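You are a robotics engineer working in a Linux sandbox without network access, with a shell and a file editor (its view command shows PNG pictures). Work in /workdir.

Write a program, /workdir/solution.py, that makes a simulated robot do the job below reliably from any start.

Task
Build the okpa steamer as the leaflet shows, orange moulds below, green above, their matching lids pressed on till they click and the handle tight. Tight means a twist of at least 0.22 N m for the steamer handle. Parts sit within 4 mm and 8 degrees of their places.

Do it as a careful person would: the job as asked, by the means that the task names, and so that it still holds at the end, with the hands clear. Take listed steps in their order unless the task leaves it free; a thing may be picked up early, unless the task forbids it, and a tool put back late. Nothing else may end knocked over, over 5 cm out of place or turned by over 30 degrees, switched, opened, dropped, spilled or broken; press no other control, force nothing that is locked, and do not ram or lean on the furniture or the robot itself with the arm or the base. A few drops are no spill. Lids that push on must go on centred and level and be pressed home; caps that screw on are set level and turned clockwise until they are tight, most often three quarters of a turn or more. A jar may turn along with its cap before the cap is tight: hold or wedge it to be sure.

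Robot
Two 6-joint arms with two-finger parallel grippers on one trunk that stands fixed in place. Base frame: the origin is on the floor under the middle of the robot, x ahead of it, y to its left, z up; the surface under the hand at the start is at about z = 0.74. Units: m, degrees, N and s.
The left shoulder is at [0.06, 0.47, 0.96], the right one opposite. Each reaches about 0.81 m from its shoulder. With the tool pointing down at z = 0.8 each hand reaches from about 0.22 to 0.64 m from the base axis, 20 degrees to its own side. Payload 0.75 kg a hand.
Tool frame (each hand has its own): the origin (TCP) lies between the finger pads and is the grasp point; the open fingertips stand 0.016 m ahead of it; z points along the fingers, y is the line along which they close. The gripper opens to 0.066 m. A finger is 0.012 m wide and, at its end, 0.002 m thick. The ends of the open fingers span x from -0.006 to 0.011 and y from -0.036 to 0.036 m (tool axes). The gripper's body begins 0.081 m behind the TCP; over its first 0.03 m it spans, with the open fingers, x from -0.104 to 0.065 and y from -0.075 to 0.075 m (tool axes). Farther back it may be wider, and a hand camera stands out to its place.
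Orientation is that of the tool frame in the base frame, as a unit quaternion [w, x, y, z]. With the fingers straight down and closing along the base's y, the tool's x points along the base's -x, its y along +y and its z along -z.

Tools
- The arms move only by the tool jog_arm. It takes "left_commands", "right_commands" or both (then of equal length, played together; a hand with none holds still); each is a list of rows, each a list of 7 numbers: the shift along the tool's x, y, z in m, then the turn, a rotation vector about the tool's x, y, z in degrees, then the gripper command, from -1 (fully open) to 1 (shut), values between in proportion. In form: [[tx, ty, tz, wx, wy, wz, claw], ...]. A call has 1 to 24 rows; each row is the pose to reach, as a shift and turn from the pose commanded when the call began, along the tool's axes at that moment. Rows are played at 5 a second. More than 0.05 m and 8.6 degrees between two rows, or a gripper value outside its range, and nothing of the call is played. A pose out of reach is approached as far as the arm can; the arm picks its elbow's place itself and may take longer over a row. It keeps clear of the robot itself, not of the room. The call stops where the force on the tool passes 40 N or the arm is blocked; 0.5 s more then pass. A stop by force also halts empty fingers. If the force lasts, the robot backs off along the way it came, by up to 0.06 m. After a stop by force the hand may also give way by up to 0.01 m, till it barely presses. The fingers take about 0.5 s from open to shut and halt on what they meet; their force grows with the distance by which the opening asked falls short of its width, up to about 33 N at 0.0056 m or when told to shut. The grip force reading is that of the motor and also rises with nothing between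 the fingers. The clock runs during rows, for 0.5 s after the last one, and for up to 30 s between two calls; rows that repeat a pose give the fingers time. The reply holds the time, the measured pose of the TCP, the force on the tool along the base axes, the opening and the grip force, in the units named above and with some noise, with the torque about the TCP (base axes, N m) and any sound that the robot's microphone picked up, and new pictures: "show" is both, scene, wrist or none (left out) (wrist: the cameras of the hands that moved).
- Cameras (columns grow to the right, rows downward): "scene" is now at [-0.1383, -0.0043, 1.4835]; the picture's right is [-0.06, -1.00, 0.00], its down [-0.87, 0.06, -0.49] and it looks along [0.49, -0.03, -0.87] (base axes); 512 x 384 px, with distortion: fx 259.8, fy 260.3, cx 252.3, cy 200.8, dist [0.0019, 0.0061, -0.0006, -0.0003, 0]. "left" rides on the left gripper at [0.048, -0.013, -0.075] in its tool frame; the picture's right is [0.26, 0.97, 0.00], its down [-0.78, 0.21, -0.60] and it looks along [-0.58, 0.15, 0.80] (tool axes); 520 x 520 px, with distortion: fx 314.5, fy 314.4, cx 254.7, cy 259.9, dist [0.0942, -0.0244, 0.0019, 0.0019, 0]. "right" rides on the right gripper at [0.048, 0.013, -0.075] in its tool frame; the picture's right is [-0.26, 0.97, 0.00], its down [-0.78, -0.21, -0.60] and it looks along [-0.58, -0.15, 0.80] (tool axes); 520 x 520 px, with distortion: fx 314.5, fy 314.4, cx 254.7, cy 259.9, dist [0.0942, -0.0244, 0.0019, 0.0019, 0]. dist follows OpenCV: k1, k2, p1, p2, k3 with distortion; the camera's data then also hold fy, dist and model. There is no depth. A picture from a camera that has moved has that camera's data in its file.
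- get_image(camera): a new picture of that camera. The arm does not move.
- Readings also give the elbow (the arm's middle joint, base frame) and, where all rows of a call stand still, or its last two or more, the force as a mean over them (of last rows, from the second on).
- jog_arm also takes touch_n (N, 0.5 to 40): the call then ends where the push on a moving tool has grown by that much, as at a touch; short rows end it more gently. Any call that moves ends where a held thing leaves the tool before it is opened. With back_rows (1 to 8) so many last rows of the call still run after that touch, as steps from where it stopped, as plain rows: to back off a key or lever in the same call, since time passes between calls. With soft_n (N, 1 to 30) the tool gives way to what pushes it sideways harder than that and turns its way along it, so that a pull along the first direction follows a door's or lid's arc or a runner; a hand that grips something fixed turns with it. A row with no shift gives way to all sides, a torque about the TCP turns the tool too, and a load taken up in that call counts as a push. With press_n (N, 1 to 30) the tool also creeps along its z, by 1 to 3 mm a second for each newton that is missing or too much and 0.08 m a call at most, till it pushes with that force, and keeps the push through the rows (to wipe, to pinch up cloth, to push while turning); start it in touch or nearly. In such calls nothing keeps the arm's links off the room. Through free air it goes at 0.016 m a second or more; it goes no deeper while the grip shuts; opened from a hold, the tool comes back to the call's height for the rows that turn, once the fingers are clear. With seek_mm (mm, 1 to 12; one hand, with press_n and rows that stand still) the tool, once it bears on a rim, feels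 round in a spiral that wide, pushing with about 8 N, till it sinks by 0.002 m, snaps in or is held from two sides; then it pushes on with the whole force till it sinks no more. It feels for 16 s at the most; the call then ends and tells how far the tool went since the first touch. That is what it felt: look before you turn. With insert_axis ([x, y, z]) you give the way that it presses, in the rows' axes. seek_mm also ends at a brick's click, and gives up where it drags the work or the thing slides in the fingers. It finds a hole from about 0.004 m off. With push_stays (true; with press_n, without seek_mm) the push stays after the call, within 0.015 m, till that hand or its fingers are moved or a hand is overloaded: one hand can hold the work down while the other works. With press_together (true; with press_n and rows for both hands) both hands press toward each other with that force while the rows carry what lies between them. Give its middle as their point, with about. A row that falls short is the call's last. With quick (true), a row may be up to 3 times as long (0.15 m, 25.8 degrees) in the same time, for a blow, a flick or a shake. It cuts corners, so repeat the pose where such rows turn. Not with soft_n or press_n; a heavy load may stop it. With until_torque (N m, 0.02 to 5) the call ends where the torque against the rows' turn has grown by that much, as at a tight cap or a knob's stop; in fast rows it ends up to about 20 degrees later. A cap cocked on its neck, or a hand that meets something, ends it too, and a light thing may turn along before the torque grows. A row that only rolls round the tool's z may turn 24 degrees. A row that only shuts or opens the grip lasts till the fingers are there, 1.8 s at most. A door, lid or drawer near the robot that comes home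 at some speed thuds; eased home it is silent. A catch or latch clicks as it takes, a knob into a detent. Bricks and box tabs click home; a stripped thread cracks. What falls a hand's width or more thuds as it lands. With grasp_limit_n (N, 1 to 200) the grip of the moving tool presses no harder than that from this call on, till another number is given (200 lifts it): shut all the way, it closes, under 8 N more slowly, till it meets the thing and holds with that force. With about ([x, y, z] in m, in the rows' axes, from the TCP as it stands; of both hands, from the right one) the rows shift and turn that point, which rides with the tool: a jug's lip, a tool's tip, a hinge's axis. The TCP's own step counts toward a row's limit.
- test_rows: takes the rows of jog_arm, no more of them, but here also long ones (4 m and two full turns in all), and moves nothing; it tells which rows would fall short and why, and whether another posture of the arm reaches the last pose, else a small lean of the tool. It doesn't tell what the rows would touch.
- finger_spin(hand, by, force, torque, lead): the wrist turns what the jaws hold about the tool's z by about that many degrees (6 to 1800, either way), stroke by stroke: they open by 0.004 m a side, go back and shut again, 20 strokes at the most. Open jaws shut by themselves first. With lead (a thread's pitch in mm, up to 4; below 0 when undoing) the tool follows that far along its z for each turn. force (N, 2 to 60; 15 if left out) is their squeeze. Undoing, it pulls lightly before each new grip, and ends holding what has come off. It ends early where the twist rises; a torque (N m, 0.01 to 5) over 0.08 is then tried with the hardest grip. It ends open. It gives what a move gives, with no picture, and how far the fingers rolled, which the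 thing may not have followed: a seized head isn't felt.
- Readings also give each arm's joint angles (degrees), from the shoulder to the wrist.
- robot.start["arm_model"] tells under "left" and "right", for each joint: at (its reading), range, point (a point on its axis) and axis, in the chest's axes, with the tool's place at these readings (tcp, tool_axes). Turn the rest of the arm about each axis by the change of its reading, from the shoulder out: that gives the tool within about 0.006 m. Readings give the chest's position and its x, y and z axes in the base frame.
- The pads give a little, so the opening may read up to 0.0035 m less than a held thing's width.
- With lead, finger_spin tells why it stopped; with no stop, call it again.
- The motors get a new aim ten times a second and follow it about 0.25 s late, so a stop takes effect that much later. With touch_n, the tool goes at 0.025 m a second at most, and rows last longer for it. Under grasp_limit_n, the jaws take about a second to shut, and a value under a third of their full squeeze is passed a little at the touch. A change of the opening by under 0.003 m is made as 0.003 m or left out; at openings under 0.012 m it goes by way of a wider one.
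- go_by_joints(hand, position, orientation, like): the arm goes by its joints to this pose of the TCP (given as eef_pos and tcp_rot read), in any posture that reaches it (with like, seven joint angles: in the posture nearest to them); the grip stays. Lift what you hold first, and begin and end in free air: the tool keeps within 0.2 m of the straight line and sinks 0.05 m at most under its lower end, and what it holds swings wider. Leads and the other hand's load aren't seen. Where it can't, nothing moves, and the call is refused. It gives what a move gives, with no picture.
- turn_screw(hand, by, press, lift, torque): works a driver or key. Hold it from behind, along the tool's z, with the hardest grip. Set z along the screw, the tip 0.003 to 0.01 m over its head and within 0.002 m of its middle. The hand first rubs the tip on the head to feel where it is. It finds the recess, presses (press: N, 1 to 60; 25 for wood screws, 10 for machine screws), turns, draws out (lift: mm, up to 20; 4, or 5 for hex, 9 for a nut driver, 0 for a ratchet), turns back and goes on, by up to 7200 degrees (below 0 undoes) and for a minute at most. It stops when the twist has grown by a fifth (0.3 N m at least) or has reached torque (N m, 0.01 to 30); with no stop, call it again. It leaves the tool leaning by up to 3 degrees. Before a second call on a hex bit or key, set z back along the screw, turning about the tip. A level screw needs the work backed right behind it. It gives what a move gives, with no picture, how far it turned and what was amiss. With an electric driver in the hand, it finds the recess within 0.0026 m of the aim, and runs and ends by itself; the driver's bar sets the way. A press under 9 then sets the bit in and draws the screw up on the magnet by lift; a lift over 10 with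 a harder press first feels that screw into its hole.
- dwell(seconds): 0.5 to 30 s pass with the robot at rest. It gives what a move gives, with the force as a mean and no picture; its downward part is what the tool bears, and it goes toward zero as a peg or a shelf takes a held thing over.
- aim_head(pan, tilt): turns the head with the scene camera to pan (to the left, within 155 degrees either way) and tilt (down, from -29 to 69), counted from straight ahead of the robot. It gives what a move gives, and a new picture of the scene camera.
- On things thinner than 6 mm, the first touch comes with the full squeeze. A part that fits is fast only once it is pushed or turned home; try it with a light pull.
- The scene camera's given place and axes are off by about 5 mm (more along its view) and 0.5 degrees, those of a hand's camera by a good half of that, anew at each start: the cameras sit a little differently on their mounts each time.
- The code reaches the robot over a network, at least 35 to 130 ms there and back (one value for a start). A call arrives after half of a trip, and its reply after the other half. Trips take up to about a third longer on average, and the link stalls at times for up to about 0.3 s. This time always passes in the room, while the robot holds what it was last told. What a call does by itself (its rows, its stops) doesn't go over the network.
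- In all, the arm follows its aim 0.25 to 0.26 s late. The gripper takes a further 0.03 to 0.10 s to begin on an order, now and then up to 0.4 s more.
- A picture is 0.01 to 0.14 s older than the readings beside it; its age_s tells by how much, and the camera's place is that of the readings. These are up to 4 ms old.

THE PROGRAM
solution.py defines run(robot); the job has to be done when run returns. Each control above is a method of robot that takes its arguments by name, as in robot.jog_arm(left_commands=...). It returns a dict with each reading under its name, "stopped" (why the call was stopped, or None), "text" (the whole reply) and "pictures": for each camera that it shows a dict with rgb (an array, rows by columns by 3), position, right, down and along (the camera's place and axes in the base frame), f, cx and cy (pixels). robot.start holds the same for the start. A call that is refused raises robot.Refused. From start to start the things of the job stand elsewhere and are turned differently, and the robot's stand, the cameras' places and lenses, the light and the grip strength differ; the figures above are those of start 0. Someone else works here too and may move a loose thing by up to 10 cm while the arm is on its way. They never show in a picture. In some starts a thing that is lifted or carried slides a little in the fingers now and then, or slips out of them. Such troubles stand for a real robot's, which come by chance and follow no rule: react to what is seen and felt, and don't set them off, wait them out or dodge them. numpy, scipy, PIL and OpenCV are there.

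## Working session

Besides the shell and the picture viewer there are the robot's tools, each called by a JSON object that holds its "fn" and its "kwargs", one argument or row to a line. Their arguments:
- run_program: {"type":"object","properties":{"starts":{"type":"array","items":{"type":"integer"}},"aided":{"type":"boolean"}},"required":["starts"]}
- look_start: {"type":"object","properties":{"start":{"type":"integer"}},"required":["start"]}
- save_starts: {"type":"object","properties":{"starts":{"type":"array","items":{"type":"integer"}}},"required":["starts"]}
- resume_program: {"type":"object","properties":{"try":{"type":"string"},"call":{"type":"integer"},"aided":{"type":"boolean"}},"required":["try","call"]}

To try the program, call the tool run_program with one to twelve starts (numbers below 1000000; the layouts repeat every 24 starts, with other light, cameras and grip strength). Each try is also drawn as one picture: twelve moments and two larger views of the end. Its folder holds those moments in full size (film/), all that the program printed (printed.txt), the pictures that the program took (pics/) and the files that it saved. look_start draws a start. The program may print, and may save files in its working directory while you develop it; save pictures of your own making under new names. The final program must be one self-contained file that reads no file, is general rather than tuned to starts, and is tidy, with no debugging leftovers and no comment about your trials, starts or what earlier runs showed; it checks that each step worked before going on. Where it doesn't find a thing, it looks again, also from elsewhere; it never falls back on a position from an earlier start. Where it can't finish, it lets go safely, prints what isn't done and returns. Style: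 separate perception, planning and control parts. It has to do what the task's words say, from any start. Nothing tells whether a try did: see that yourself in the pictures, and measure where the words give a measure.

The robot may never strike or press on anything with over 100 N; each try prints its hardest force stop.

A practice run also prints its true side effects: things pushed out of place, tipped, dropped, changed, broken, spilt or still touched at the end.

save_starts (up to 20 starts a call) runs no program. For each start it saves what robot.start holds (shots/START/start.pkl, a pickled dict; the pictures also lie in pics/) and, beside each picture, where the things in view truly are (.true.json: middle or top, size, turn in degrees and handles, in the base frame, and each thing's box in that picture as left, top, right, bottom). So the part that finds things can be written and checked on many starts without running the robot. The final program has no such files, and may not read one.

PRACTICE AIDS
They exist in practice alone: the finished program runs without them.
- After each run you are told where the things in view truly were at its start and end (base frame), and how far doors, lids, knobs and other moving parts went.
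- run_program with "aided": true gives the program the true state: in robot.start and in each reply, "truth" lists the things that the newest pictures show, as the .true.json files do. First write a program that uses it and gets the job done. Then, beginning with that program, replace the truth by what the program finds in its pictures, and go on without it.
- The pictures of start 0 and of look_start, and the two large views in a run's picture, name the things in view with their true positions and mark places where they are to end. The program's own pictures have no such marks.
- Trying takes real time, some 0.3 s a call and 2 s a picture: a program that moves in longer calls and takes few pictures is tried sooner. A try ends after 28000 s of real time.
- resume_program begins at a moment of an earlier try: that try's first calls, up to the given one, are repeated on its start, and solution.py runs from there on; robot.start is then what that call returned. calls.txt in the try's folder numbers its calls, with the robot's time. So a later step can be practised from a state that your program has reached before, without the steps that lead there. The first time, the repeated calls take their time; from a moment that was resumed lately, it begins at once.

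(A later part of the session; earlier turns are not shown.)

```bash
cd /workdir && ls && wc -l src/*.py && cat src/10_geometry.py
```

```text
build.py
dev.py
devwrap.py
exp
lib.py
log.pkl
old
pics
runs
shots
solution.py
src
start0
t1.py
t10.py
t11.py
t2.py
t3.py
t4.py
t5.py
t6.py
t7.py
t8.py
t9.py
tmp
  335 src/10_geometry.py
  202 src/20_vision.py
  322 src/30_world.py
  121 src/40_planning.py
  156 src/50_transfer.py
  152 src/60_control.py
  161 src/70_skills.py
 1449 total
"""Build the okpa steamer with two arms.

The file has five sections: geometry and models, perception, planning, control, and the job itself.
Lengths are in metres and angles in radians, except in the tables of part sizes (millimetres).
A pose is a 4 x 4 matrix.  A part's own frame has its origin in the middle of its bottom and z up its axis.
"""
import itertools

import cv2
import numpy as np
from scipy.spatial.transform import Rotation

# ======================================================================================================
# Geometry and models
# ======================================================================================================

MM = 1e-3
DEG = np.pi / 180
UP = np.array([0.0, 0.0, 1.0])
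TABLE = 0.74
BOARD = 0.009
SIDES = ("left", "right")


def opposite(side):
    return SIDES[side == "left"]


def norm(v):
    return float(np.linalg.norm(v))


def unit(v):
    return v / np.maximum(np.linalg.norm(v, axis=-1, keepdims=True), 1e-12)


def wrap(angle, period=2 * np.pi):
    return (angle + period / 2) % period - period / 2


def skew(v):
    return np.array([[0, -v[2], v[1]], [v[2], 0, -v[0]], [-v[1], v[0], 0.0]])


def rot(vector):
    return cv2.Rodrigues(np.array(vector, float))[0]


def rotvec(R):
    return Rotation.from_matrix(R).as_rotvec()


def rot_y(a):
    c, s = np.cos(a), np.sin(a)
    return np.array([[c, 0, s], [0, 1.0, 0], [-s, 0, c]])


def rot_z(a):
    c, s = np.cos(a), np.sin(a)
    return np.array([[c, -s, 0], [s, c, 0], [0, 0, 1.0]])


def rot_between(a, b):
    """The smallest rotation that takes direction a to direction b."""
    axis = np.cross(a, b)
    angle = np.arctan2(norm(axis), a @ b)
    return rot(angle * unit(axis if norm(axis) > 1e-9 else np.cross(a, [0.6, 0.8, 0.1])))


def pose(R=np.eye(3), p=(0, 0, 0)):
    T = np.eye(4)
    T[:3, :3], T[:3, 3] = R, p
    return T


def inverse(T):
    return pose(T[:3, :3].T, -T[:3, :3].T @ T[:3, 3])


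def carry(T, points):
    return points @ T[:3, :3].T + T[:3, 3]


def nudge(T, step, turn=(0, 0, 0)):
    """T shifted, and turned about its own origin, both along the outer axes."""
    return pose(rot(turn) @ T[:3, :3], T[:3, 3] + step)


def difference(A, B):
    """The shift and turn that nudge B into A."""
    return np.r_[A[:3, 3] - B[:3, 3], rotvec(A[:3, :3] @ B[:3, :3].T)]


def blend(A, B, share):
    d = difference(B, A) * share
    return nudge(A, d[:3], d[3:])


def tilt_of(T):
    return float(np.arccos(np.clip(T[2, 2], -1, 1)))


def yaw_of(T):
    return float(np.arctan2(T[1, 0] - T[0, 1], T[0, 0] + T[1, 1]))


def spread(shift, turn):
    """A covariance for a pose from the deviations of its position and its orientation."""
    return np.diag(np.r_[np.ones(3) * shift, np.ones(3) * turn] ** 2)


def turned(covariance, R):
    B = np.kron(np.eye(2), R)
    return B @ covariance @ B.T


def lever(arm):
    """How a shift and turn of a body moves a point of it, at the end of this arm."""
    return np.block([[np.eye(3), -skew(arm)], [np.zeros((3, 3)), np.eye(3)]])


def leaning(yaw, lean):
    """A tool that points down, leaning its fingers out toward yaw, and closes along the level."""
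    return rot_z(yaw) @ rot_y(-lean) @ np.diag([-1.0, 1.0, -1.0])


# ---- The arms ----------------------------------------------------------------------------------------

SHOULDER = {"left": np.array([0.06, 0.47, 0.96]), "right": np.array([0.06, -0.47, 0.96])}
UPPER_ARM = np.array([0.06, 0.0, 0.3])
UPPER_LENGTH, UPPER_BEND = np.hypot(0.06, 0.3), np.arctan2(0.06, 0.3)
FOREARM, HAND = 0.3, 0.2
JOINT_LOW = np.array([-170, -60, 28, -165, 6, -171]) * DEG
JOINT_HIGH = np.array([170, 67, 152, 165, 122, 171]) * DEG


def forward(side, q):
    """The tool's pose at the joint angles q, and each joint's axis and a point on it."""
    R0 = rot_z(q[0])
    R1 = R0 @ rot_y(q[1])
    R2 = R1 @ rot_y(q[2])
    R3 = R2 @ rot_z(q[3])
    R5 = R3 @ rot_y(q[4]) @ rot_z(q[5])
    shoulder = SHOULDER[side]
    elbow = shoulder + R1 @ UPPER_ARM
    wrist = elbow + FOREARM * R2[:, 2]
    axes = np.array([UP, R0[:, 1], R0[:, 1], R2[:, 2], R3[:, 1], R5[:, 2]])
    return pose(R5, wrist + HAND * R5[:, 2]), axes, np.array([shoulder, shoulder, elbow, wrist, wrist, wrist])


def jacobian(side, q, point):
    """How each joint shifts and turns a point that rides with the tool."""
    _, axes, points = forward(side, q)
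    return np.vstack([np.cross(axes, point - points).T, axes.T])


def backward(side, T):
    """The joint angles, elbow up, that put the tool at T; None beyond the reach."""
    v = T[:3, 3] - HAND * T[:3, 2] - SHOULDER[side]
    c = (v @ v - UPPER_LENGTH ** 2 - FOREARM ** 2) / (2 * UPPER_LENGTH * FOREARM)
    if abs(c) > 1:
        return None
    bend = np.arccos(c)
    q0 = np.arctan2(v[1], v[0])
    q1 = np.arctan2(np.hypot(v[0], v[1]), v[2]) - UPPER_BEND
    q1 -= np.arctan2(FOREARM * np.sin(bend), UPPER_LENGTH + FOREARM * c)
    q2 = bend + UPPER_BEND
    M = (rot_z(q0) @ rot_y(q1 + q2)).T @ T[:3, :3]
    return np.array([q0, q1, q2, np.arctan2(M[1, 2], M[0, 2]), np.arccos(np.clip(M[2, 2], -1, 1)),
                     np.arctan2(M[2, 1], -M[2, 0])])


def read_joints(side, reply):
    """Joint angles from a reply, refined by its finer reading of the tool's pose."""
    q = np.array(reply[side + "_joint angles"])[[0, 1, 3, 4, 5, 6]] * DEG
    if side == "left":
        q *= [-1, 1, 1, -1, 1, -1]
    w, x, y, z = reply[side + "_tcp_rot"]
    read = pose(Rotation.from_quat([x, y, z, w]).as_matrix(), reply[side + "_eef_pos"])
    weight = np.array([10, 10, 10, 1, 1, 1.0])
    A = np.vstack([jacobian(side, q, read[:3, 3]) * weight[:, None], np.eye(6)])
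    b = np.r_[difference(read, forward(side, q)[0]) * weight, np.zeros(6)]
    return q + np.linalg.lstsq(A, b, rcond=None)[0]


# ---- The gripper -------------------------------------------------------------------------------------

FULL_OPENING = 0.066
CAMERA_MOUNT = {"left": pose(rot(np.array([-31.11, -24.0, 72.5]) * DEG), (0.0482, -0.0128, -0.0746)),
                "right": pose(rot(np.array([-25.64, -33.38, 100.87]) * DEG), (0.0482, 0.0128, -0.0746))}
# Blocks between two rectangles (z, x from, x to, y from, y to); a finger's y counts from its pad.
FINGER = ((16, -1.33, 8.66, 0.04, 1.69), (-45, -22.96, 20.77, 5.94, 28.53))
KNUCKLE = ((-38, -21, 26, 1, 27), (-78, -21, 26, 1, 27))
BODY = [((-77, -19, 19, -78, 78), (-102, -19, 19, -78, 78)),  # the fingers' rail
        ((-100, -32, 32, -42, 42), (-230, -36, 36, -46, 46)),  # motor and wrist
        ((-88, -105, -20, -23, 23), (-135, -105, -20, -23, 23))]  # the block on its back
CAMERA_CASE = ((-70, 30, 63, 0, 26), (-100, 20, 66, 0, 26))
PAD = np.array([0.0035, 0.0, 0.010])  # the middle of the pads' tips, where things are held


def block(near, far, side=1, gap=0.0):
    corners = [(x, side * (y + gap / MM / 2), z) for z, x0, x1, y0, y1 in (near, far)
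               for x, y in ((x0, y0), (x1, y0), (x1, y1), (x0, y1))]
    return np.array(corners) * MM


def finger_blocks(opening):
    return [block(*shape, side, opening) for shape in (FINGER, KNUCKLE) for side in (1, -1)]


def hand_blocks(side, opening):
    return finger_blocks(opening) + [block(*b) for b in BODY] + [block(*CAMERA_CASE, 1 if side == "right" else -1)]


# ---- The parts ---------------------------------------------------------------------------------------

def surface_points(outline, spacing=0.008):
    points = []
    for a, b in zip(outline[:-1], outline[1:]):
        for r, h in np.linspace(a, b, int(norm(b - a) / spacing) + 1, endpoint=False):
            angles = np.linspace(0, 2 * np.pi, int(2 * np.pi * r / max(spacing, r / 6)) + 4, endpoint=False)
            points.append(np.column_stack([r * np.cos(angles), r * np.sin(angles), h + 0 * angles]))
    points = np.vstack(points)
    return points[np.unique(np.round(points / (0.5 * spacing)), axis=0, return_index=True)[1]]


class Shape:
    """A turned part.  Of its outline (radius, height), some corners show as rings and some walls as limbs."""

    def __init__(self, outline, rings, walls, holes=()):
        self.outline = np.array(outline, float) * MM
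        self.rings, self.walls = rings, walls
        self.holes = np.array(holes).reshape(-1, 2) * MM
        self.radius, self.height = self.outline.max(axis=0)
        self.middle, self.surface = UP * self.height / 2, surface_points(self.outline)
        self.size = np.hypot(self.radius, self.height / 2)
        (r0, h0), (r1, h1) = self.outline[:-1].T, self.outline[1:].T
        h1 = np.where(h1 == h0, h0 + 1e-5, h1)
        self.slope = (r1 - r0) / (h1 - h0)
        self.base, self.low, self.high = r0 - self.slope * h0, np.minimum(h0, h1), np.maximum(h0, h1)

    def depth(self, eye, rays):
        """How far each ray from the eye goes till it meets the part."""
        start, rise = self.base + self.slope * eye[2], self.slope * rays[:, 2:]
        a = (rays[:, :2] ** 2).sum(axis=1, keepdims=True) - rise ** 2
        b = rays[:, :2] @ eye[:2, None] - start * rise
        square = b * b - a * (eye[:2] @ eye[:2] - start ** 2)
        root = np.sqrt(np.maximum(square, 0))
        t = np.stack([-b - root, -b + root]) / np.where(a == 0, 1e-12, a)
        h = eye[2] + t * rays[:, 2:]
        hit = (square > 0) & (t > 0) & (h >= self.low) & (h <= self.high)
        for x, y in self.holes:
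            hit &= np.hypot(eye[0] + t * rays[:, :1] - x, eye[1] + t * rays[:, 1:2] - y) > HOLE_RADIUS
        return np.where(hit, t, np.inf).min(axis=(0, 2))

    def contour(self, eye, step):
        """Points on the edges that the eye sees, their tangents, and on which side (if any) the part ends."""
        circles = [(0, 0, *self.outline[i]) for i in self.rings]
        circles += [(x, y, HOLE_RADIUS, PLATE) for x, y in self.holes]
        points, tangents = [], []
        for x, y, r, h in circles:
            a = np.linspace(0, 2 * np.pi, int(np.clip(2 * np.pi * r / step, 6, 110)), endpoint=False)
            points.append(np.column_stack([x + r * np.cos(a), y + r * np.sin(a), h + 0 * a]))
            tangents.append(np.column_stack([-np.sin(a), np.cos(a), 0 * a]))
        for i in self.walls:
            cosine = (self.base[i] + self.slope[i] * eye[2]) / max(np.hypot(*eye[:2]), 1e-9)
            count = int(np.clip(round((self.high[i] - self.low[i]) / step), 1, 30))
            h = self.low[i] + (np.arange(count) + 0.5) / count * (self.high[i] - self.low[i])
            r = self.base[i] + self.slope[i] * h
            for sign in (1, -1) if abs(cosine) < 1 else ():
                a = np.arctan2(eye[1], eye[0]) + sign * np.arccos(cosine)
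                points.append(np.column_stack([r * np.cos(a), r * np.sin(a), h]))
                tangents.append(np.tile([self.slope[i] * np.cos(a), self.slope[i] * np.sin(a), 1], (count, 1)))
        points, tangents = np.vstack(points), unit(np.vstack(tangents))
        sight = points - eye
        aside = 0.2 * MM * unit(np.cross(sight, tangents))
        beyond = self.depth(eye, unit(np.vstack([sight + aside, sight - aside]))).reshape(2, -1)
        seen = beyond.max(axis=0) > np.linalg.norm(sight, axis=1) - 1.2 * MM
        outward = np.isinf(beyond[0]) * 1.0 - np.isinf(beyond[1])
        return points[seen], tangents[seen], outward[seen]


class Fingers:
    """The two fingers as a shape that can be fitted to a picture."""

    def __init__(self, opening):
        self.blocks = finger_blocks(opening)[:2]
        self.middle, self.size = np.zeros(3), 0.1

    def contour(self, eye, step):
        points, tangents, outward = [], [], []
        for corners in self.blocks:
            sight = (corners - eye) @ rot_between(UP, unit(corners.mean(axis=0) - eye))
            hull = cv2.convexHull((sight[:, :2] / sight[:, 2:]).astype(np.float32), returnPoints=False)[:, 0]
            for a, b in np.sort([hull, np.roll(hull, 1)], axis=0).T:
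                if a < 4:
                    share = np.linspace(0.3, 0.7, 3) if b < 4 else np.linspace(0.03, 0.7, 20)
                    edge = corners[b] - corners[a]
                    side = np.cross(corners[a] - eye, edge) @ (corners[a] - corners.mean(axis=0))
                    points += list(corners[a] + share[:, None] * edge)
                    tangents += [unit(edge)] * len(share)
                    outward += [np.sign(side)] * len(share)
        return np.array(points), np.array(tangents), np.array(outward)


HOLE_RADIUS, HOLE_CIRCLE, PLATE, BEAD = 0.0257, 0.06, 0.0016, 0.0219
FOOT = Shape([(0, 150), (3, 150), (3.75, 149), (3.75, 132), (4.9, 128.5), (4.9, 32), (13, 32), (13, 5.6),
              (88, 3.6), (88, 0), (0, 0)], rings=[1, 6, 7, 8], walls=[2, 4, 6])
TIER = Shape([(5.35, 0), (5.35, 25), (13, 25), (13, 1.6), (95, 1.6), (95, 0), (5.35, 0)], rings=[1, 2, 3, 4],
             walls=[2], holes=[rot_z(k * 120 * DEG)[:2, 0] * HOLE_CIRCLE / MM for k in range(3)])
MOULD = Shape([(0, 3), (18.8, 3), (24.2, 23.9), (24.2, 48), (27.05, 48), (27.05, 22.9), (28.5, 22.9),
               (28.5, 21.9), (23.5, 21.9), (21.3, 0), (0, 0)], rings=[3, 4, 6, 7, 9], walls=[4, 8])
LID = Shape([(0, 24), (8, 24), (9, 23), (8, 11), (28, 9.8), (28, 6.8), (24, 6.8), (20, 0), (0, 0)],
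            rings=[2, 3, 4, 5, 7], walls=[2, 6])
SPACER = Shape([(5.3, 0), (5.3, 50), (11, 50), (11, 0), (5.3, 0)], rings=[0, 1, 2, 3], walls=[2])
HANDLE = Shape([(0, 68.6), (13.6, 68.6), (17.5, 64.7), (17.5, 50.6), (11.3, 44.7), (8.4, 44.7), (11.5, 22.4),
                (11.5, 0), (0, 0)], rings=[1, 2, 3, 7], walls=[1, 2, 3, 5, 6])

# Each kind of part: its shape, the tint that sets it off from its background, and how many there are.
KINDS = {"foot": (FOOT, None, 1), "tier": (TIER, None, 2),
         "orange mould": (MOULD, "orange", 3), "green mould": (MOULD, "green", 3),
         "orange lid": (LID, "orange", 3), "green lid": (LID, "green", 3),
         "handle": (HANDLE, "dark", 1), "spacer": (SPACER, None, 1)}


def spun_like(shape, T, like):
    """T turned about its own axis, as far as the shape looks the same, to lie nearest to like."""
    angle = yaw_of(inverse(T) @ like)
    if len(shape.holes):
        angle -= wrap(angle, 120 * DEG)
    return T @ pose(rot_z(angle))


def lowest(shape, T):
    return float(carry(T, shape.surface)[:, 2].min())
```

```bash
cd /workdir && cat src/20_vision.py
```

```text
# ======================================================================================================
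# Perception
# ======================================================================================================

def sample(image, u):
    u = u.astype(np.float32)
    return cv2.remap(image, u[..., 0], u[..., 1], cv2.INTER_LINEAR, borderMode=cv2.BORDER_REPLICATE)


def gradients(image):
    return cv2.Sobel(image, -1, 1, 0, scale=1 / 8), cv2.Sobel(image, -1, 0, 1, scale=1 / 8)


class View:
    """One picture with its lens.  It finds and fits shapes; poses are in the camera's frame."""

    def __init__(self, picture):
        self.rgb = cv2.GaussianBlur(picture["rgb"].astype(np.float32), (0, 0), 0.6)
        self.focal = np.array([picture["f"], picture.get("fy", picture["f"])])
        self.centre = np.array([picture["cx"], picture["cy"]])
        self.lens = picture.get("dist", np.zeros(5))
        self.free = np.zeros(self.rgb.shape[:2], np.uint8)
        self.free[3:-3, 3:-3] = 1
        red, green, blue = cv2.split(np.log(self.rgb + 14))
        self.tints = {"orange": np.maximum(red - 0.6 * green - 0.4 * blue, 0),
                      "green": np.maximum(green - np.maximum(red, blue), 0), "dark": -0.5 * np.maximum(red, green)}
        self.blown = cv2.erode((self.rgb.min(axis=2) > 246).astype(np.float32), np.ones((3, 3)))
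        self.fields = {}

    def project(self, P):
        k1, k2, p1, p2, k3 = self.lens
        x, y = np.clip(P[..., :2] / np.maximum(P[..., 2:], 1e-4), -1.5, 1.5).T
        r = np.minimum(x * x + y * y, 2.0)
        gain = 1 + r * (k1 + r * (k2 + r * k3))
        bent = [x * gain + 2 * p1 * x * y + p2 * (r + 2 * x * x), y * gain + p1 * (r + 2 * y * y) + 2 * p2 * x * y]
        return np.array(bent).T * self.focal + self.centre

    def ray(self, pixel):
        flat = (pixel - self.centre) / self.focal
        for _ in range(5):
            flat = flat + (pixel - self.project(np.r_[flat, 1])) / self.focal
        return unit(np.r_[flat, 1])

    def shows(self, u):
        x, y = np.clip(np.round(u), 0, np.array(self.free.shape[::-1]) - 1).astype(int).T
        return self.free[y, x] > 0

    def hide(self, corners, margin=3):
        """Leave out what lies behind the convex body with these corners."""
        share = np.linspace(0, 1, 12)[:, None, None, None]
        P = (corners[:, None] * share + corners[None] * (1 - share)).reshape(-1, 3)
        P = P[(np.abs(P[:, :2]).max(axis=1) < 1.5 * P[:, 2])]
        if len(P):
            hull = cv2.convexHull(np.round(self.project(P)).astype(np.int32))
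            cv2.fillConvexPoly(self.free, hull, 0)
            cv2.polylines(self.free, [hull], True, 0, 2 * margin)

    def outline(self, shape, T, others=(), pixels=5.0, whole=False):
        """The shape's edge points that should show, with their pixels, normals and outward sides."""
        step = pixels * norm(carry(T, shape.middle)) / self.focal[0]
        X, tangents, outward = shape.contour(inverse(T)[:3, 3], step)
        P = carry(T, X)
        u = self.project(P)
        along = unit(self.project(P + 1e-4 * tangents @ T[:3, :3].T) - u)
        keep = (P[:, 2] > 0.02) & (self.shows(u) | whole)
        for other, place in others:
            middle = carry(place, other.middle)
            near = keep & (np.linalg.norm(np.cross(unit(P), middle), axis=1) < other.size)
            if near.any():
                behind = other.depth(inverse(place)[:3, 3], unit(P[near]) @ place[:3, :3])
                keep[near] = behind > np.linalg.norm(P[near], axis=1) - 2 * MM
        return X[keep], u[keep], (along[:, ::-1] * [-1, 1])[keep], outward[keep], keep.mean()

    def field(self, tint, blur):
        """Per pixel: the doubled direction of its edge, and the way in which the tint falls off."""
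        if (tint, blur) not in self.fields:
            gx, gy = gradients(cv2.GaussianBlur(self.rgb, (0, 0), 0.5 * blur))
            doubled = np.dstack([(gx * gx - gy * gy).sum(axis=2), 2 * (gx * gy).sum(axis=2)])
            doubled /= np.linalg.norm(doubled, axis=2, keepdims=True) + 45 / blur ** 2
            falling = np.zeros_like(doubled)
            if tint:
                falling = -np.dstack(gradients(cv2.GaussianBlur(self.tints[tint], (0, 0), 0.5 * blur + 0.3)))
                falling /= np.linalg.norm(falling, axis=2, keepdims=True) + 0.05 / blur
            field = np.dstack([doubled, falling]) * self.free[..., None]
            self.fields[tint, blur] = cv2.GaussianBlur(field.astype(np.float32), (0, 0), 0.6 * blur)
        return self.fields[tint, blur]

    def slide(self, shape, tint, T, reach, others=()):
        """Slide the outline over the picture by up to reach pixels: the best score and the pose there."""
        middle = carry(T, shape.middle)
        size = self.focal[0] * shape.size / norm(middle)
        blur = 1 if size < 30 else 2 if size < 70 else 3
        X, u, n, outward, _ = self.outline(shape, T, others, max(2.5, size / 9), whole=True)
        if len(u) < 8:
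            return 0.0, T
        weights = np.column_stack([n[:, 0] ** 2 - n[:, 1] ** 2, 2 * n[:, 0] * n[:, 1], n * outward[:, None]])
        if tint:
            weights[:, :2] *= 0.25
        steps = np.arange(-(reach // blur), reach // blur + 1) * blur
        grid = np.stack(np.meshgrid(steps, steps), axis=-1).reshape(-1, 2)
        values = cv2.remap(self.field(tint, blur), (u[:, None] + grid).astype(np.float32), None, cv2.INTER_LINEAR)
        score = np.einsum("igc,ic->g", values, weights.astype(np.float32))
        score /= np.abs(outward).sum() + 0.25 * len(u) + 3 if tint else len(u) + 3
        best = score.argmax()
        centre = u.mean(axis=0)
        return score[best], pose(rot_between(self.ray(centre), self.ray(centre + grid[best]))) @ T

    def edges(self, tint, u, n, outward, reach):
        """For each outline point, how far along its normal the likeliest edge lies, and how clear it is."""
        s = np.arange(-reach - 1.5, reach + 1.51, 0.5)
        line = u[:, None] + s[:, None] * n[:, None]
        lines = np.concatenate([line + k * (n[:, ::-1] * [-1, 1])[:, None] for k in (-1.5, 0, 1.5)])
        colour = sample(self.rgb, lines).reshape(3, len(u), -1, 3).mean(axis=0)
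        change = np.linalg.norm(colour[:, 3:-1] - colour[:, 1:-3], axis=2)
        before, peak, after = change[:, :-2], change[:, 1:-1], change[:, 2:]
        clear = np.where((peak >= before) & (peak > after), np.clip((peak - 2) / 10, 0, 1), 0)
        if tint:
            level = sample(self.tints[tint], lines).reshape(3, len(u), -1).mean(axis=0)
            fall = (level[:, :-6] - level[:, 6:]) * outward[:, None]
            clear *= np.where(outward[:, None] != 0, np.clip(fall / 0.12, 0, 1), 1)
        merit = clear * np.minimum(peak, 40) ** 0.35 * np.exp(-(s[3:-3] / reach) ** 2)
        i, j = np.arange(len(u)), merit.argmax(axis=1)
        a, b, c = before[i, j], peak[i, j], after[i, j]
        offset = s[3:-3][j] + 0.25 * (a - c) / np.minimum(a - 2 * b + c, -1e-6)
        return np.where(clear[i, j] > 0, offset, 0), clear[i, j]

    def fit(self, shape, tint, T, doubt, reaches, others=()):
        """Pull the outline onto the picture's edges, from T and within doubt (a covariance)."""
        first, prior = T, np.linalg.inv(doubt)
        size = self.focal[0] * shape.size / norm(carry(T, shape.middle))
        for reach in reaches:
            X, u, n, outward, share = self.outline(shape, T, others, np.clip(size / 12, 2, 5))
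            if len(u) < 10:
                return None
            offset, clear = self.edges(tint, u, n, outward, reach)
            found = u + offset[:, None] * n
            for scale in (0.45 * reach, 0.3 * reach, 0.25 * reach):
                P = carry(T, X)
                miss = ((found - self.project(P)) * n).sum(axis=1)
                G = np.column_stack([n, -(n * P[:, :2]).sum(axis=1) / P[:, 2]]) * self.focal[0] / P[:, 2:]
                J = np.hstack([G, np.cross(P - T[:3, 3], G)])
                weight = clear / (1 + (miss / scale) ** 2) / max(scale, 0.8) ** 2
                information, pull = J.T @ (J * weight[:, None]), J.T @ (weight * miss)
                step = np.linalg.solve(information + prior, pull + prior @ difference(first, T))
                T = nudge(T, step[:3], step[3:])
        match = np.minimum(2 * clear, 1) * np.exp(-(miss / (0.8 + size / 250)) ** 2)
        counts = 1.0 + (outward != 0) if tint else 1 - 0.7 * sample(self.blown, u[None])[0]
        covariance = np.linalg.inv(information + np.linalg.inv(spread(0.04, 30 * DEG)))
        remainder = covariance @ (pull - information @ step)
        return Fit(T, remainder, covariance, np.average(match, weights=counts), len(u), share)

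    def locate(self, shape, tint, T, doubt, others=()):
        """The best fit of a shape that is expected at T, trying as many poses as the doubt calls for."""
        distance = norm(carry(T, shape.middle))
        shift = np.sqrt(np.linalg.eigvalsh(doubt[:3, :3])[-1])
        reach = int(np.clip(3 * shift * self.focal[0] / distance + 8, 0, 75))
        own = np.sqrt(np.diag(turned(doubt, T[:3, :3].T))[3:])
        turns = [np.zeros(3)]
        if own[:2].max() > 7 * DEG:
            turns += [rot_z(k * 60 * DEG)[0] * 17 * DEG for k in range(6)]
        if len(shape.holes) and own[2] > 4 * DEG:
            turns = [UP * k * 10 * DEG for k in range(-5, 7) if abs(k * 10 * DEG) < 3 * own[2]]
        about = pose(p=shape.middle)
        starts = [self.slide(shape, tint, T @ about @ pose(rot(turn)) @ inverse(about), reach, others)
                  for turn in turns]
        starts = [start for _, start in sorted(starts, key=lambda s: -s[0])[:4]] + [T]
        doubt = 3 * doubt + spread(2 * MM, 2 * DEG)
        wide = np.clip(self.focal[0] * shape.size / distance / 8, 3, 9)
        fits = [self.fit(shape, tint, start, doubt, (wide, 0.7 * wide, 0.4 * wide + 1, 2.5, 2), others)
                for start in starts]
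        return max(filter(None, fits), key=lambda fit: fit.quality * fit.count ** 0.2, default=None)


class Fit:
    """A fitted pose, with the share of the outline that matched (quality) and the share that showed.

    T plus remainder is what the picture alone says, and covariance is how sure that is.
    """

    def __init__(self, T, remainder, covariance, quality, count, share):
        self.T, self.remainder, self.covariance = T, remainder, covariance
        self.quality, self.count, self.share = quality, count, share

    def measurement(self, shape, camera, expected):
        """The difference from the expected pose and its covariance, in the frame that camera is given in."""
        distance = norm(self.T[:3, 3])
        sight = np.r_[self.T[:3, 3], 0, 0, 0]
        floor = spread(0.2 * MM + 0.002 * distance, 0.4 * DEG) + np.outer(sight, sight) * 0.006 ** 2
        seen = spun_like(shape, camera @ nudge(self.T, self.remainder[:3], self.remainder[3:]), expected)
        return difference(seen, expected), turned(2 * self.covariance + floor, camera[:3, :3])


def measure_mount(side, reply):
    """Where the hand's camera truly sits, from where the open fingers show in its picture."""
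    view, fingers = View(reply["pictures"][side]), Fingers(reply[side + "_grip_width"])
    nominal = inverse(CAMERA_MOUNT[side])
    fits = [view.fit(fingers, "dark", nudge(nominal, np.array([x, y, 0]) * 3 * MM), spread(5 * MM, 0.15 * DEG),
                     (30, 20, 12, 6, 3, 2)) for x, y in ((0, 0), (1, 1), (1, -1), (-1, 1), (-1, -1))]
    best = max(filter(None, fits), key=lambda fit: fit.quality)
    return inverse(best.T), best.quality
```

```bash
cd /workdir && cat src/30_world.py
```

```text
def resting_poses(shape, fallen=False):
    """How a shape may rest about the origin of a level top: as it was laid out, or else after a fall."""
    def lying(height, slope, count):
        return [pose(rot_z(2 * np.pi * k / count), UP * height) @ pose(rot_y(np.pi / 2 - slope * DEG))
                @ pose(p=-shape.middle) for k in range(count)]

    if shape is TIER:
        return [pose(rot_z(k * 15 * DEG)) for k in range(8)]
    if shape is HANDLE:
        return [pose()] if fallen else lying(0.0157, 7.3, 14)
    if not fallen or shape is FOOT:
        return [pose()]
    if shape is SPACER:
        return lying(shape.radius, 0, 16)[:8]
    if shape is MOULD:
        return lying(0.028, 0, 10) + [pose(rot_y(np.pi), UP * shape.height)]
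    return lying(0.015, -55, 8)


def scan(view, camera, kind, rests, others=(), level=TABLE + BOARD / 2):
    """All the places at a level where this kind of part seems to rest: (score, pose), best first."""
    shape, tint, _ = KINDS[kind]
    back, spacing, found = inverse(camera), 0.07, []
    faint = 0.12 + np.median(view.tints[tint]) if tint else 0
    for x in np.arange(0.25, 0.76, spacing):
        for y in np.arange(-0.70, 0.71, spacing):
            middle = carry(back, np.array([x, y, level + 0.015]))
            u, reach = view.project(middle), int(0.62 * spacing * view.focal[0] / norm(middle))
            column, row = np.maximum(u - reach, 0).astype(int)
            window = np.s_[row:max(int(u[1]) + reach, 0), column:max(int(u[0]) + reach, 0)]
            tinted = view.free[window] > 0
            if tint:
                tinted &= view.tints[tint][window] > faint
            if not 0.05 < middle[2] or reach > 90 or reach < 26 * (shape.size < 0.03) or not tinted.any():
                continue
            tries = [(*view.slide(shape, tint, back @ pose(p=(x, y, level)) @ rest, reach), rest) for rest in rests]
            score, T, rest = max(tries, key=lambda t: t[0])
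            sight = carry(camera @ T, shape.middle) - camera[:3, 3]
            offset = carry(rest, shape.middle)
            place = camera[:3, 3] + sight * (level + offset[2] - camera[2, 3]) / sight[2] - offset
            if score > 0.12 and 0.2 < place[0] < 0.78:
                found.append((score, pose(p=place) @ rest))
    best, rated = [], []
    for _, T in sorted(found, key=lambda f: -f[0]):
        if len(best) < 10 and all(gap(shape, T, shape, other) > shape.radius for other in best):
            best.append(T)
    for T in best:
        score, slid = view.slide(shape, tint, back @ T, 4)
        fit = view.fit(shape, tint, slid, turned(resting_doubt(shape, T), back[:3, :3]), (4, 3, 2, 2), others)
        if fit and fit.share > 0.6:
            rated.append(((score + fit.quality) / 2, camera @ fit.T))
    return sorted(rated, key=lambda f: -f[0])


def gap(shape, T, other, place):
    """The level distance between the middles of two parts."""
    return norm((carry(T, shape.middle) - carry(place, other.middle))[:2])


def resting_doubt(shape, T):
    """How sure the pose of a part is that has only just been spotted on the table."""
    if shape is FOOT:
        return spread((0.012, 0.012, 0.002), (0.15 * DEG, 0.15 * DEG, 1 * DEG))
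    if shape is TIER:
        return spread((0.012, 0.012, 0.003), (1.5 * DEG, 1.5 * DEG, 6 * DEG))
    if shape is SPACER and tilt_of(T) < 45 * DEG:
        return spread((0.012, 0.012, 0.005), 2 * DEG)
    return spread((0.012, 0.012, 0.005), 11 * DEG)


class Part:
    """A part of the steamer.  Its local pose is in the base frame, or in the tool's frame while it is held."""

    def __init__(self, kind, index):
        self.kind, self.index = kind, index
        self.shape, self.tint, _ = KINDS[kind]
        self.local = self.holder = None
        self.confirmed = self.built = False

    @property
    def known(self):
        return self.local is not None

    @property
    def T(self):
        return self.holder.now @ self.local if self.holder else self.local

    @property
    def middle(self):
        return carry(self.T, self.shape.middle)


class Mounting:
    """How an arm differs from its readings: joint offsets, the seat of its base, the seat of its camera."""

    def __init__(self, side, index):
        self.side, self.index = side, index
        self.offsets, self.base, self.camera = np.zeros(6), pose(p=SHOULDER[side]), CAMERA_MOUNT[side]
        self.frame = pose()
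        self.q, self.width = np.zeros(6), FULL_OPENING

    def read(self, reply):
        self.q, self.width = read_joints(self.side, reply), reply[self.side + "_grip_width"]

    @property
    def now(self):
        return self.tool(self.q)

    def correct(self, change):
        self.offsets = self.offsets + change[:6]
        self.base = nudge(self.base, change[6:9], change[9:12])
        self.camera = nudge(self.camera, change[12:15], change[15:])
        self.frame = self.base @ pose(p=-SHOULDER[self.side])

    def tool(self, q):
        return self.frame @ forward(self.side, q + self.offsets)[0]

    def joints(self, T):
        """The readings at which the tool truly is at T; None where the arm cannot go."""
        q = backward(self.side, inverse(self.frame) @ T)
        if q is not None:
            q = q - self.offsets
            if np.all(q > JOINT_LOW) and np.all(q < JOINT_HIGH):
                return q
        return None

    def sensitivity(self, q, point):
        """How a point that rides with the camera moves with each of the eighteen errors."""
        tool = self.tool(q)
        eye = (tool @ self.camera)[:3, 3]
        return np.hstack([jacobian(self.side, q + self.offsets, point), lever(point - self.base[:3, 3]),
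                          lever(point - eye) @ np.kron(np.eye(2), tool[:3, :3])])


class World:
    """The poses of the parts and the errors of both arms, kept together in one Kalman filter."""

    FIRST_DOUBT = np.r_[np.array([1.2, 0.7, 0.7, 2.5, 2.5, 2.5]) * DEG, [3 * MM] * 3, [0.4 * DEG] * 3,
                        [0.4 * MM] * 3, [0.15 * DEG] * 3]
    GRIP_DOUBT = spread(np.array([2.5, 0.7, 2.5]) * MM, np.array([1.5, 5, 1.5]) * DEG)
    GOOD_FIT = 0.55

    def __init__(self):
        self.mountings = {side: Mounting(side, np.arange(18) + 18 * k) for k, side in enumerate(SIDES)}
        kinds = [kind for kind, (_, _, count) in KINDS.items() for _ in range(count)]
        self.parts = [Part(kind, np.arange(6) + 36 + 6 * k) for k, kind in enumerate(kinds)]
        self.foot = self.parts[0]
        self.P = np.diag(np.r_[self.FIRST_DOUBT, self.FIRST_DOUBT, np.ones(6 * len(kinds))] ** 2)

    def read(self, reply):
        for mounting in self.mountings.values():
            mounting.read(reply)

    def known(self):
        return [part for part in self.parts if part.known]

    def lying_about(self):
        return [part for part in self.known() if not part.holder]

    def built(self):
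        return [part for part in self.parts if part.built]

    def missing(self, kind):
        return [part for part in self.parts if part.kind == kind and not part.known]

    def put(self, part, local, doubt):
        """Start a part's estimate afresh."""
        part.local = local
        self.P[part.index, :] = self.P[:, part.index] = 0
        self.P[np.ix_(part.index, part.index)] = doubt

    def forget(self, part):
        part.local, part.holder, part.confirmed, part.built = None, None, False, False

    def loosen(self, parts, doubt):
        """Allow for a movement of these parts as one body, about the origin of the first."""
        G = np.zeros((len(self.P), 6))
        for part in parts:
            G[part.index] = lever(part.local[:3, 3] - parts[0].local[:3, 3])
        self.P += G @ doubt @ G.T

    def take(self, part, mounting, height):
        """The jaws have shut on a part at this height on its axis, and have centred it between them."""
        grip = inverse(mounting.now) @ part.T
        held = carry(grip, UP * height) * [1, 0, 1]
        R = rot_between(grip[:3, 2], unit(grip[:3, 2] * [1, 0, 1])) @ grip[:3, :3]
        spin = np.outer(np.r_[0, 0, 0, R[:, 2]], np.r_[0, 0, 0, R[:, 2]]) * (3 * DEG) ** 2
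        G = lever(-R[:, 2] * height)
        self.put(part, pose(R, held - R[:, 2] * height), G @ self.GRIP_DOUBT @ G.T + spin)
        part.holder = mounting

    def let_go(self, part):
        F = np.eye(len(self.P))
        F[part.index] = self.dependence(part)
        self.P = F @ self.P @ F.T
        part.local, part.holder = part.T, None

    def dependence(self, part):
        """How a part's pose in the base frame moves with the filter's state."""
        H = np.zeros((6, len(self.P)))
        H[:, part.index] = np.eye(6)
        if part.holder:
            H[:, part.index] = np.kron(np.eye(2), part.holder.now[:3, :3])
            H[:, part.holder.index[:12]] = part.holder.sensitivity(part.holder.q, part.T[:3, 3])[:, :12]
        return H

    def update(self, part, H, miss, noise):
        """Take in a measurement.  A part that is only a guess so far changes nothing but itself."""
        gain = np.linalg.solve(H @ self.P @ H.T + noise, H @ self.P).T
        if not part.confirmed:
            gain *= np.isin(np.arange(len(gain)), part.index)[:, None]
        change, kept = gain @ miss, np.eye(len(gain)) - gain @ H
        self.P = kept @ self.P @ kept.T + gain @ noise @ gain.T
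        for mounting in self.mountings.values():
            mounting.correct(change[mounting.index])
        for other in self.known():
            other.local = nudge(other.local, *change[other.index].reshape(2, 3))

    def in_the_way(self, camera, part=None):
        back = inverse(camera)
        return [(other.shape, back @ other.T) for other in self.known() if other is not part]

    def observe(self, shot, parts):
        """Fit these parts in a hand camera's picture.  Tells of each that should show whether it did."""
        mounting, shown = shot.mounting, {}
        self.P[mounting.index, mounting.index] += (0.015 * self.FIRST_DOUBT) ** 2
        for part in parts:
            camera = shot.camera
            expected = inverse(camera) @ part.T
            middle = carry(expected, part.shape.middle)
            if norm(middle) > 0.55 or np.abs(middle[:2]).max() > 0.85 * middle[2] + part.shape.size:
                continue
            others = self.in_the_way(camera, part)
            *_, outward, share = shot.outline(part.shape, expected, others)
            if share < (0.2 if part.confirmed else 0.45) or len(outward) < 15:
                continue
            H = self.dependence(part)
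            H[:, mounting.index] -= mounting.sensitivity(shot.q, part.T[:3, 3])
            doubt = H @ self.P @ H.T
            fit = None
            for more in (0, resting_doubt(part.shape, part.T)):
                if fit is None or fit.quality < 0.72 and part.confirmed:
                    new = shot.locate(part.shape, part.tint, expected, turned(doubt + more, camera[:3, :3].T), others)
                    if fit is None or new and new.quality > fit.quality + 0.05:
                        fit = new
            if share > 0.5:
                shown[part] = False
            if fit is None or fit.quality < self.GOOD_FIT or fit.share < 0.6 * share:
                continue
            miss, noise = fit.measurement(part.shape, camera, part.T)
            note('fit',mounting.side,part.index[0],part.kind,bool(part.holder),fit.quality,share,miss,miss @ np.linalg.solve(doubt + noise, miss))  # dev
            if miss @ np.linalg.solve(doubt + noise, miss) > 30:
                if share < 0.4 or fit.quality < self.GOOD_FIT + 0.07 or not part.confirmed:
                    continue
                self.loosen([part], spread(2 * norm(miss[:3]), 2 * norm(miss[3:])))
            self.update(part, H, miss, noise)
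            shown[part] = True
        return shown

    def is_free(self, shape, T):
        return all(gap(shape, T, other.shape, other.T) > 0.75 * (shape.radius + other.shape.radius)
                   for other in self.lying_about())

    def spot(self, picture, kinds):
        """Search the scene camera's picture for large parts whose place is not known."""
        view, camera = View(picture), stated_camera(picture)
        for kind in filter(self.missing, kinds):
            shape = KINDS[kind][0]
            for score, T in scan(view, camera, kind, resting_poses(shape)):
                if score > 0.55 and self.missing(kind) and self.is_free(shape, T):
                    part = self.missing(kind)[0]
                    self.put(part, T, resting_doubt(shape, T))
                    part.confirmed = True

    def search(self, shots, kinds, fallen=False):
        """Search pictures of the hands' cameras for missing parts.  Other pictures must bear a find out."""
        for kind in kinds:
            shape, tried = KINDS[kind][0], []
            for shot in shots:
                if not self.missing(kind):
                    break
                camera = shot.camera
                for score, T in scan(shot, camera, kind, resting_poses(shape, fallen), self.in_the_way(camera)):
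                    new = all(gap(shape, T, shape, other) > 0.01 or score > best + 0.05 for best, other in tried)
                    if score > 0.5 and new and self.missing(kind) and self.is_free(shape, T):
                        tried.append((score, T))
                        self.try_out(self.missing(kind)[0], T, score, [shot] + [s for s in shots if s is not shot])

    def try_out(self, part, T, score, shots):
        self.put(part, T, resting_doubt(part.shape, T))
        votes = []
        for shot in shots:
            votes += self.observe(shot, [part]).values()
            if votes.count(False) > 1 + votes.count(True):
                break
        rests = -0.006 < lowest(part.shape, part.T) - TABLE < BOARD + 0.006
        part.confirmed = rests and sum(votes) >= max(1 if score > 0.75 else 2, 0.6 * len(votes))
        if not part.confirmed:
            self.forget(part)


class Shot(View):
    """A picture that a hand's camera has just taken, with the hands blanked out."""

    def __init__(self, world, side, picture):
        super().__init__(picture)
        self.mounting = world.mountings[side]
        self.q = self.mounting.q
        for hand in world.mountings.values():
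            for corners in finger_blocks(hand.width) if hand.side == side else hand_blocks(hand.side, hand.width):
                self.hide(carry(inverse(self.camera) @ hand.now, corners))

    @property
    def camera(self):
        return self.mounting.tool(self.q) @ self.mounting.camera


def stated_camera(picture):
    U, _, V = np.linalg.svd(np.column_stack([picture["right"], picture["down"], picture["along"]]))
    return pose(U @ V, picture["position"])
```

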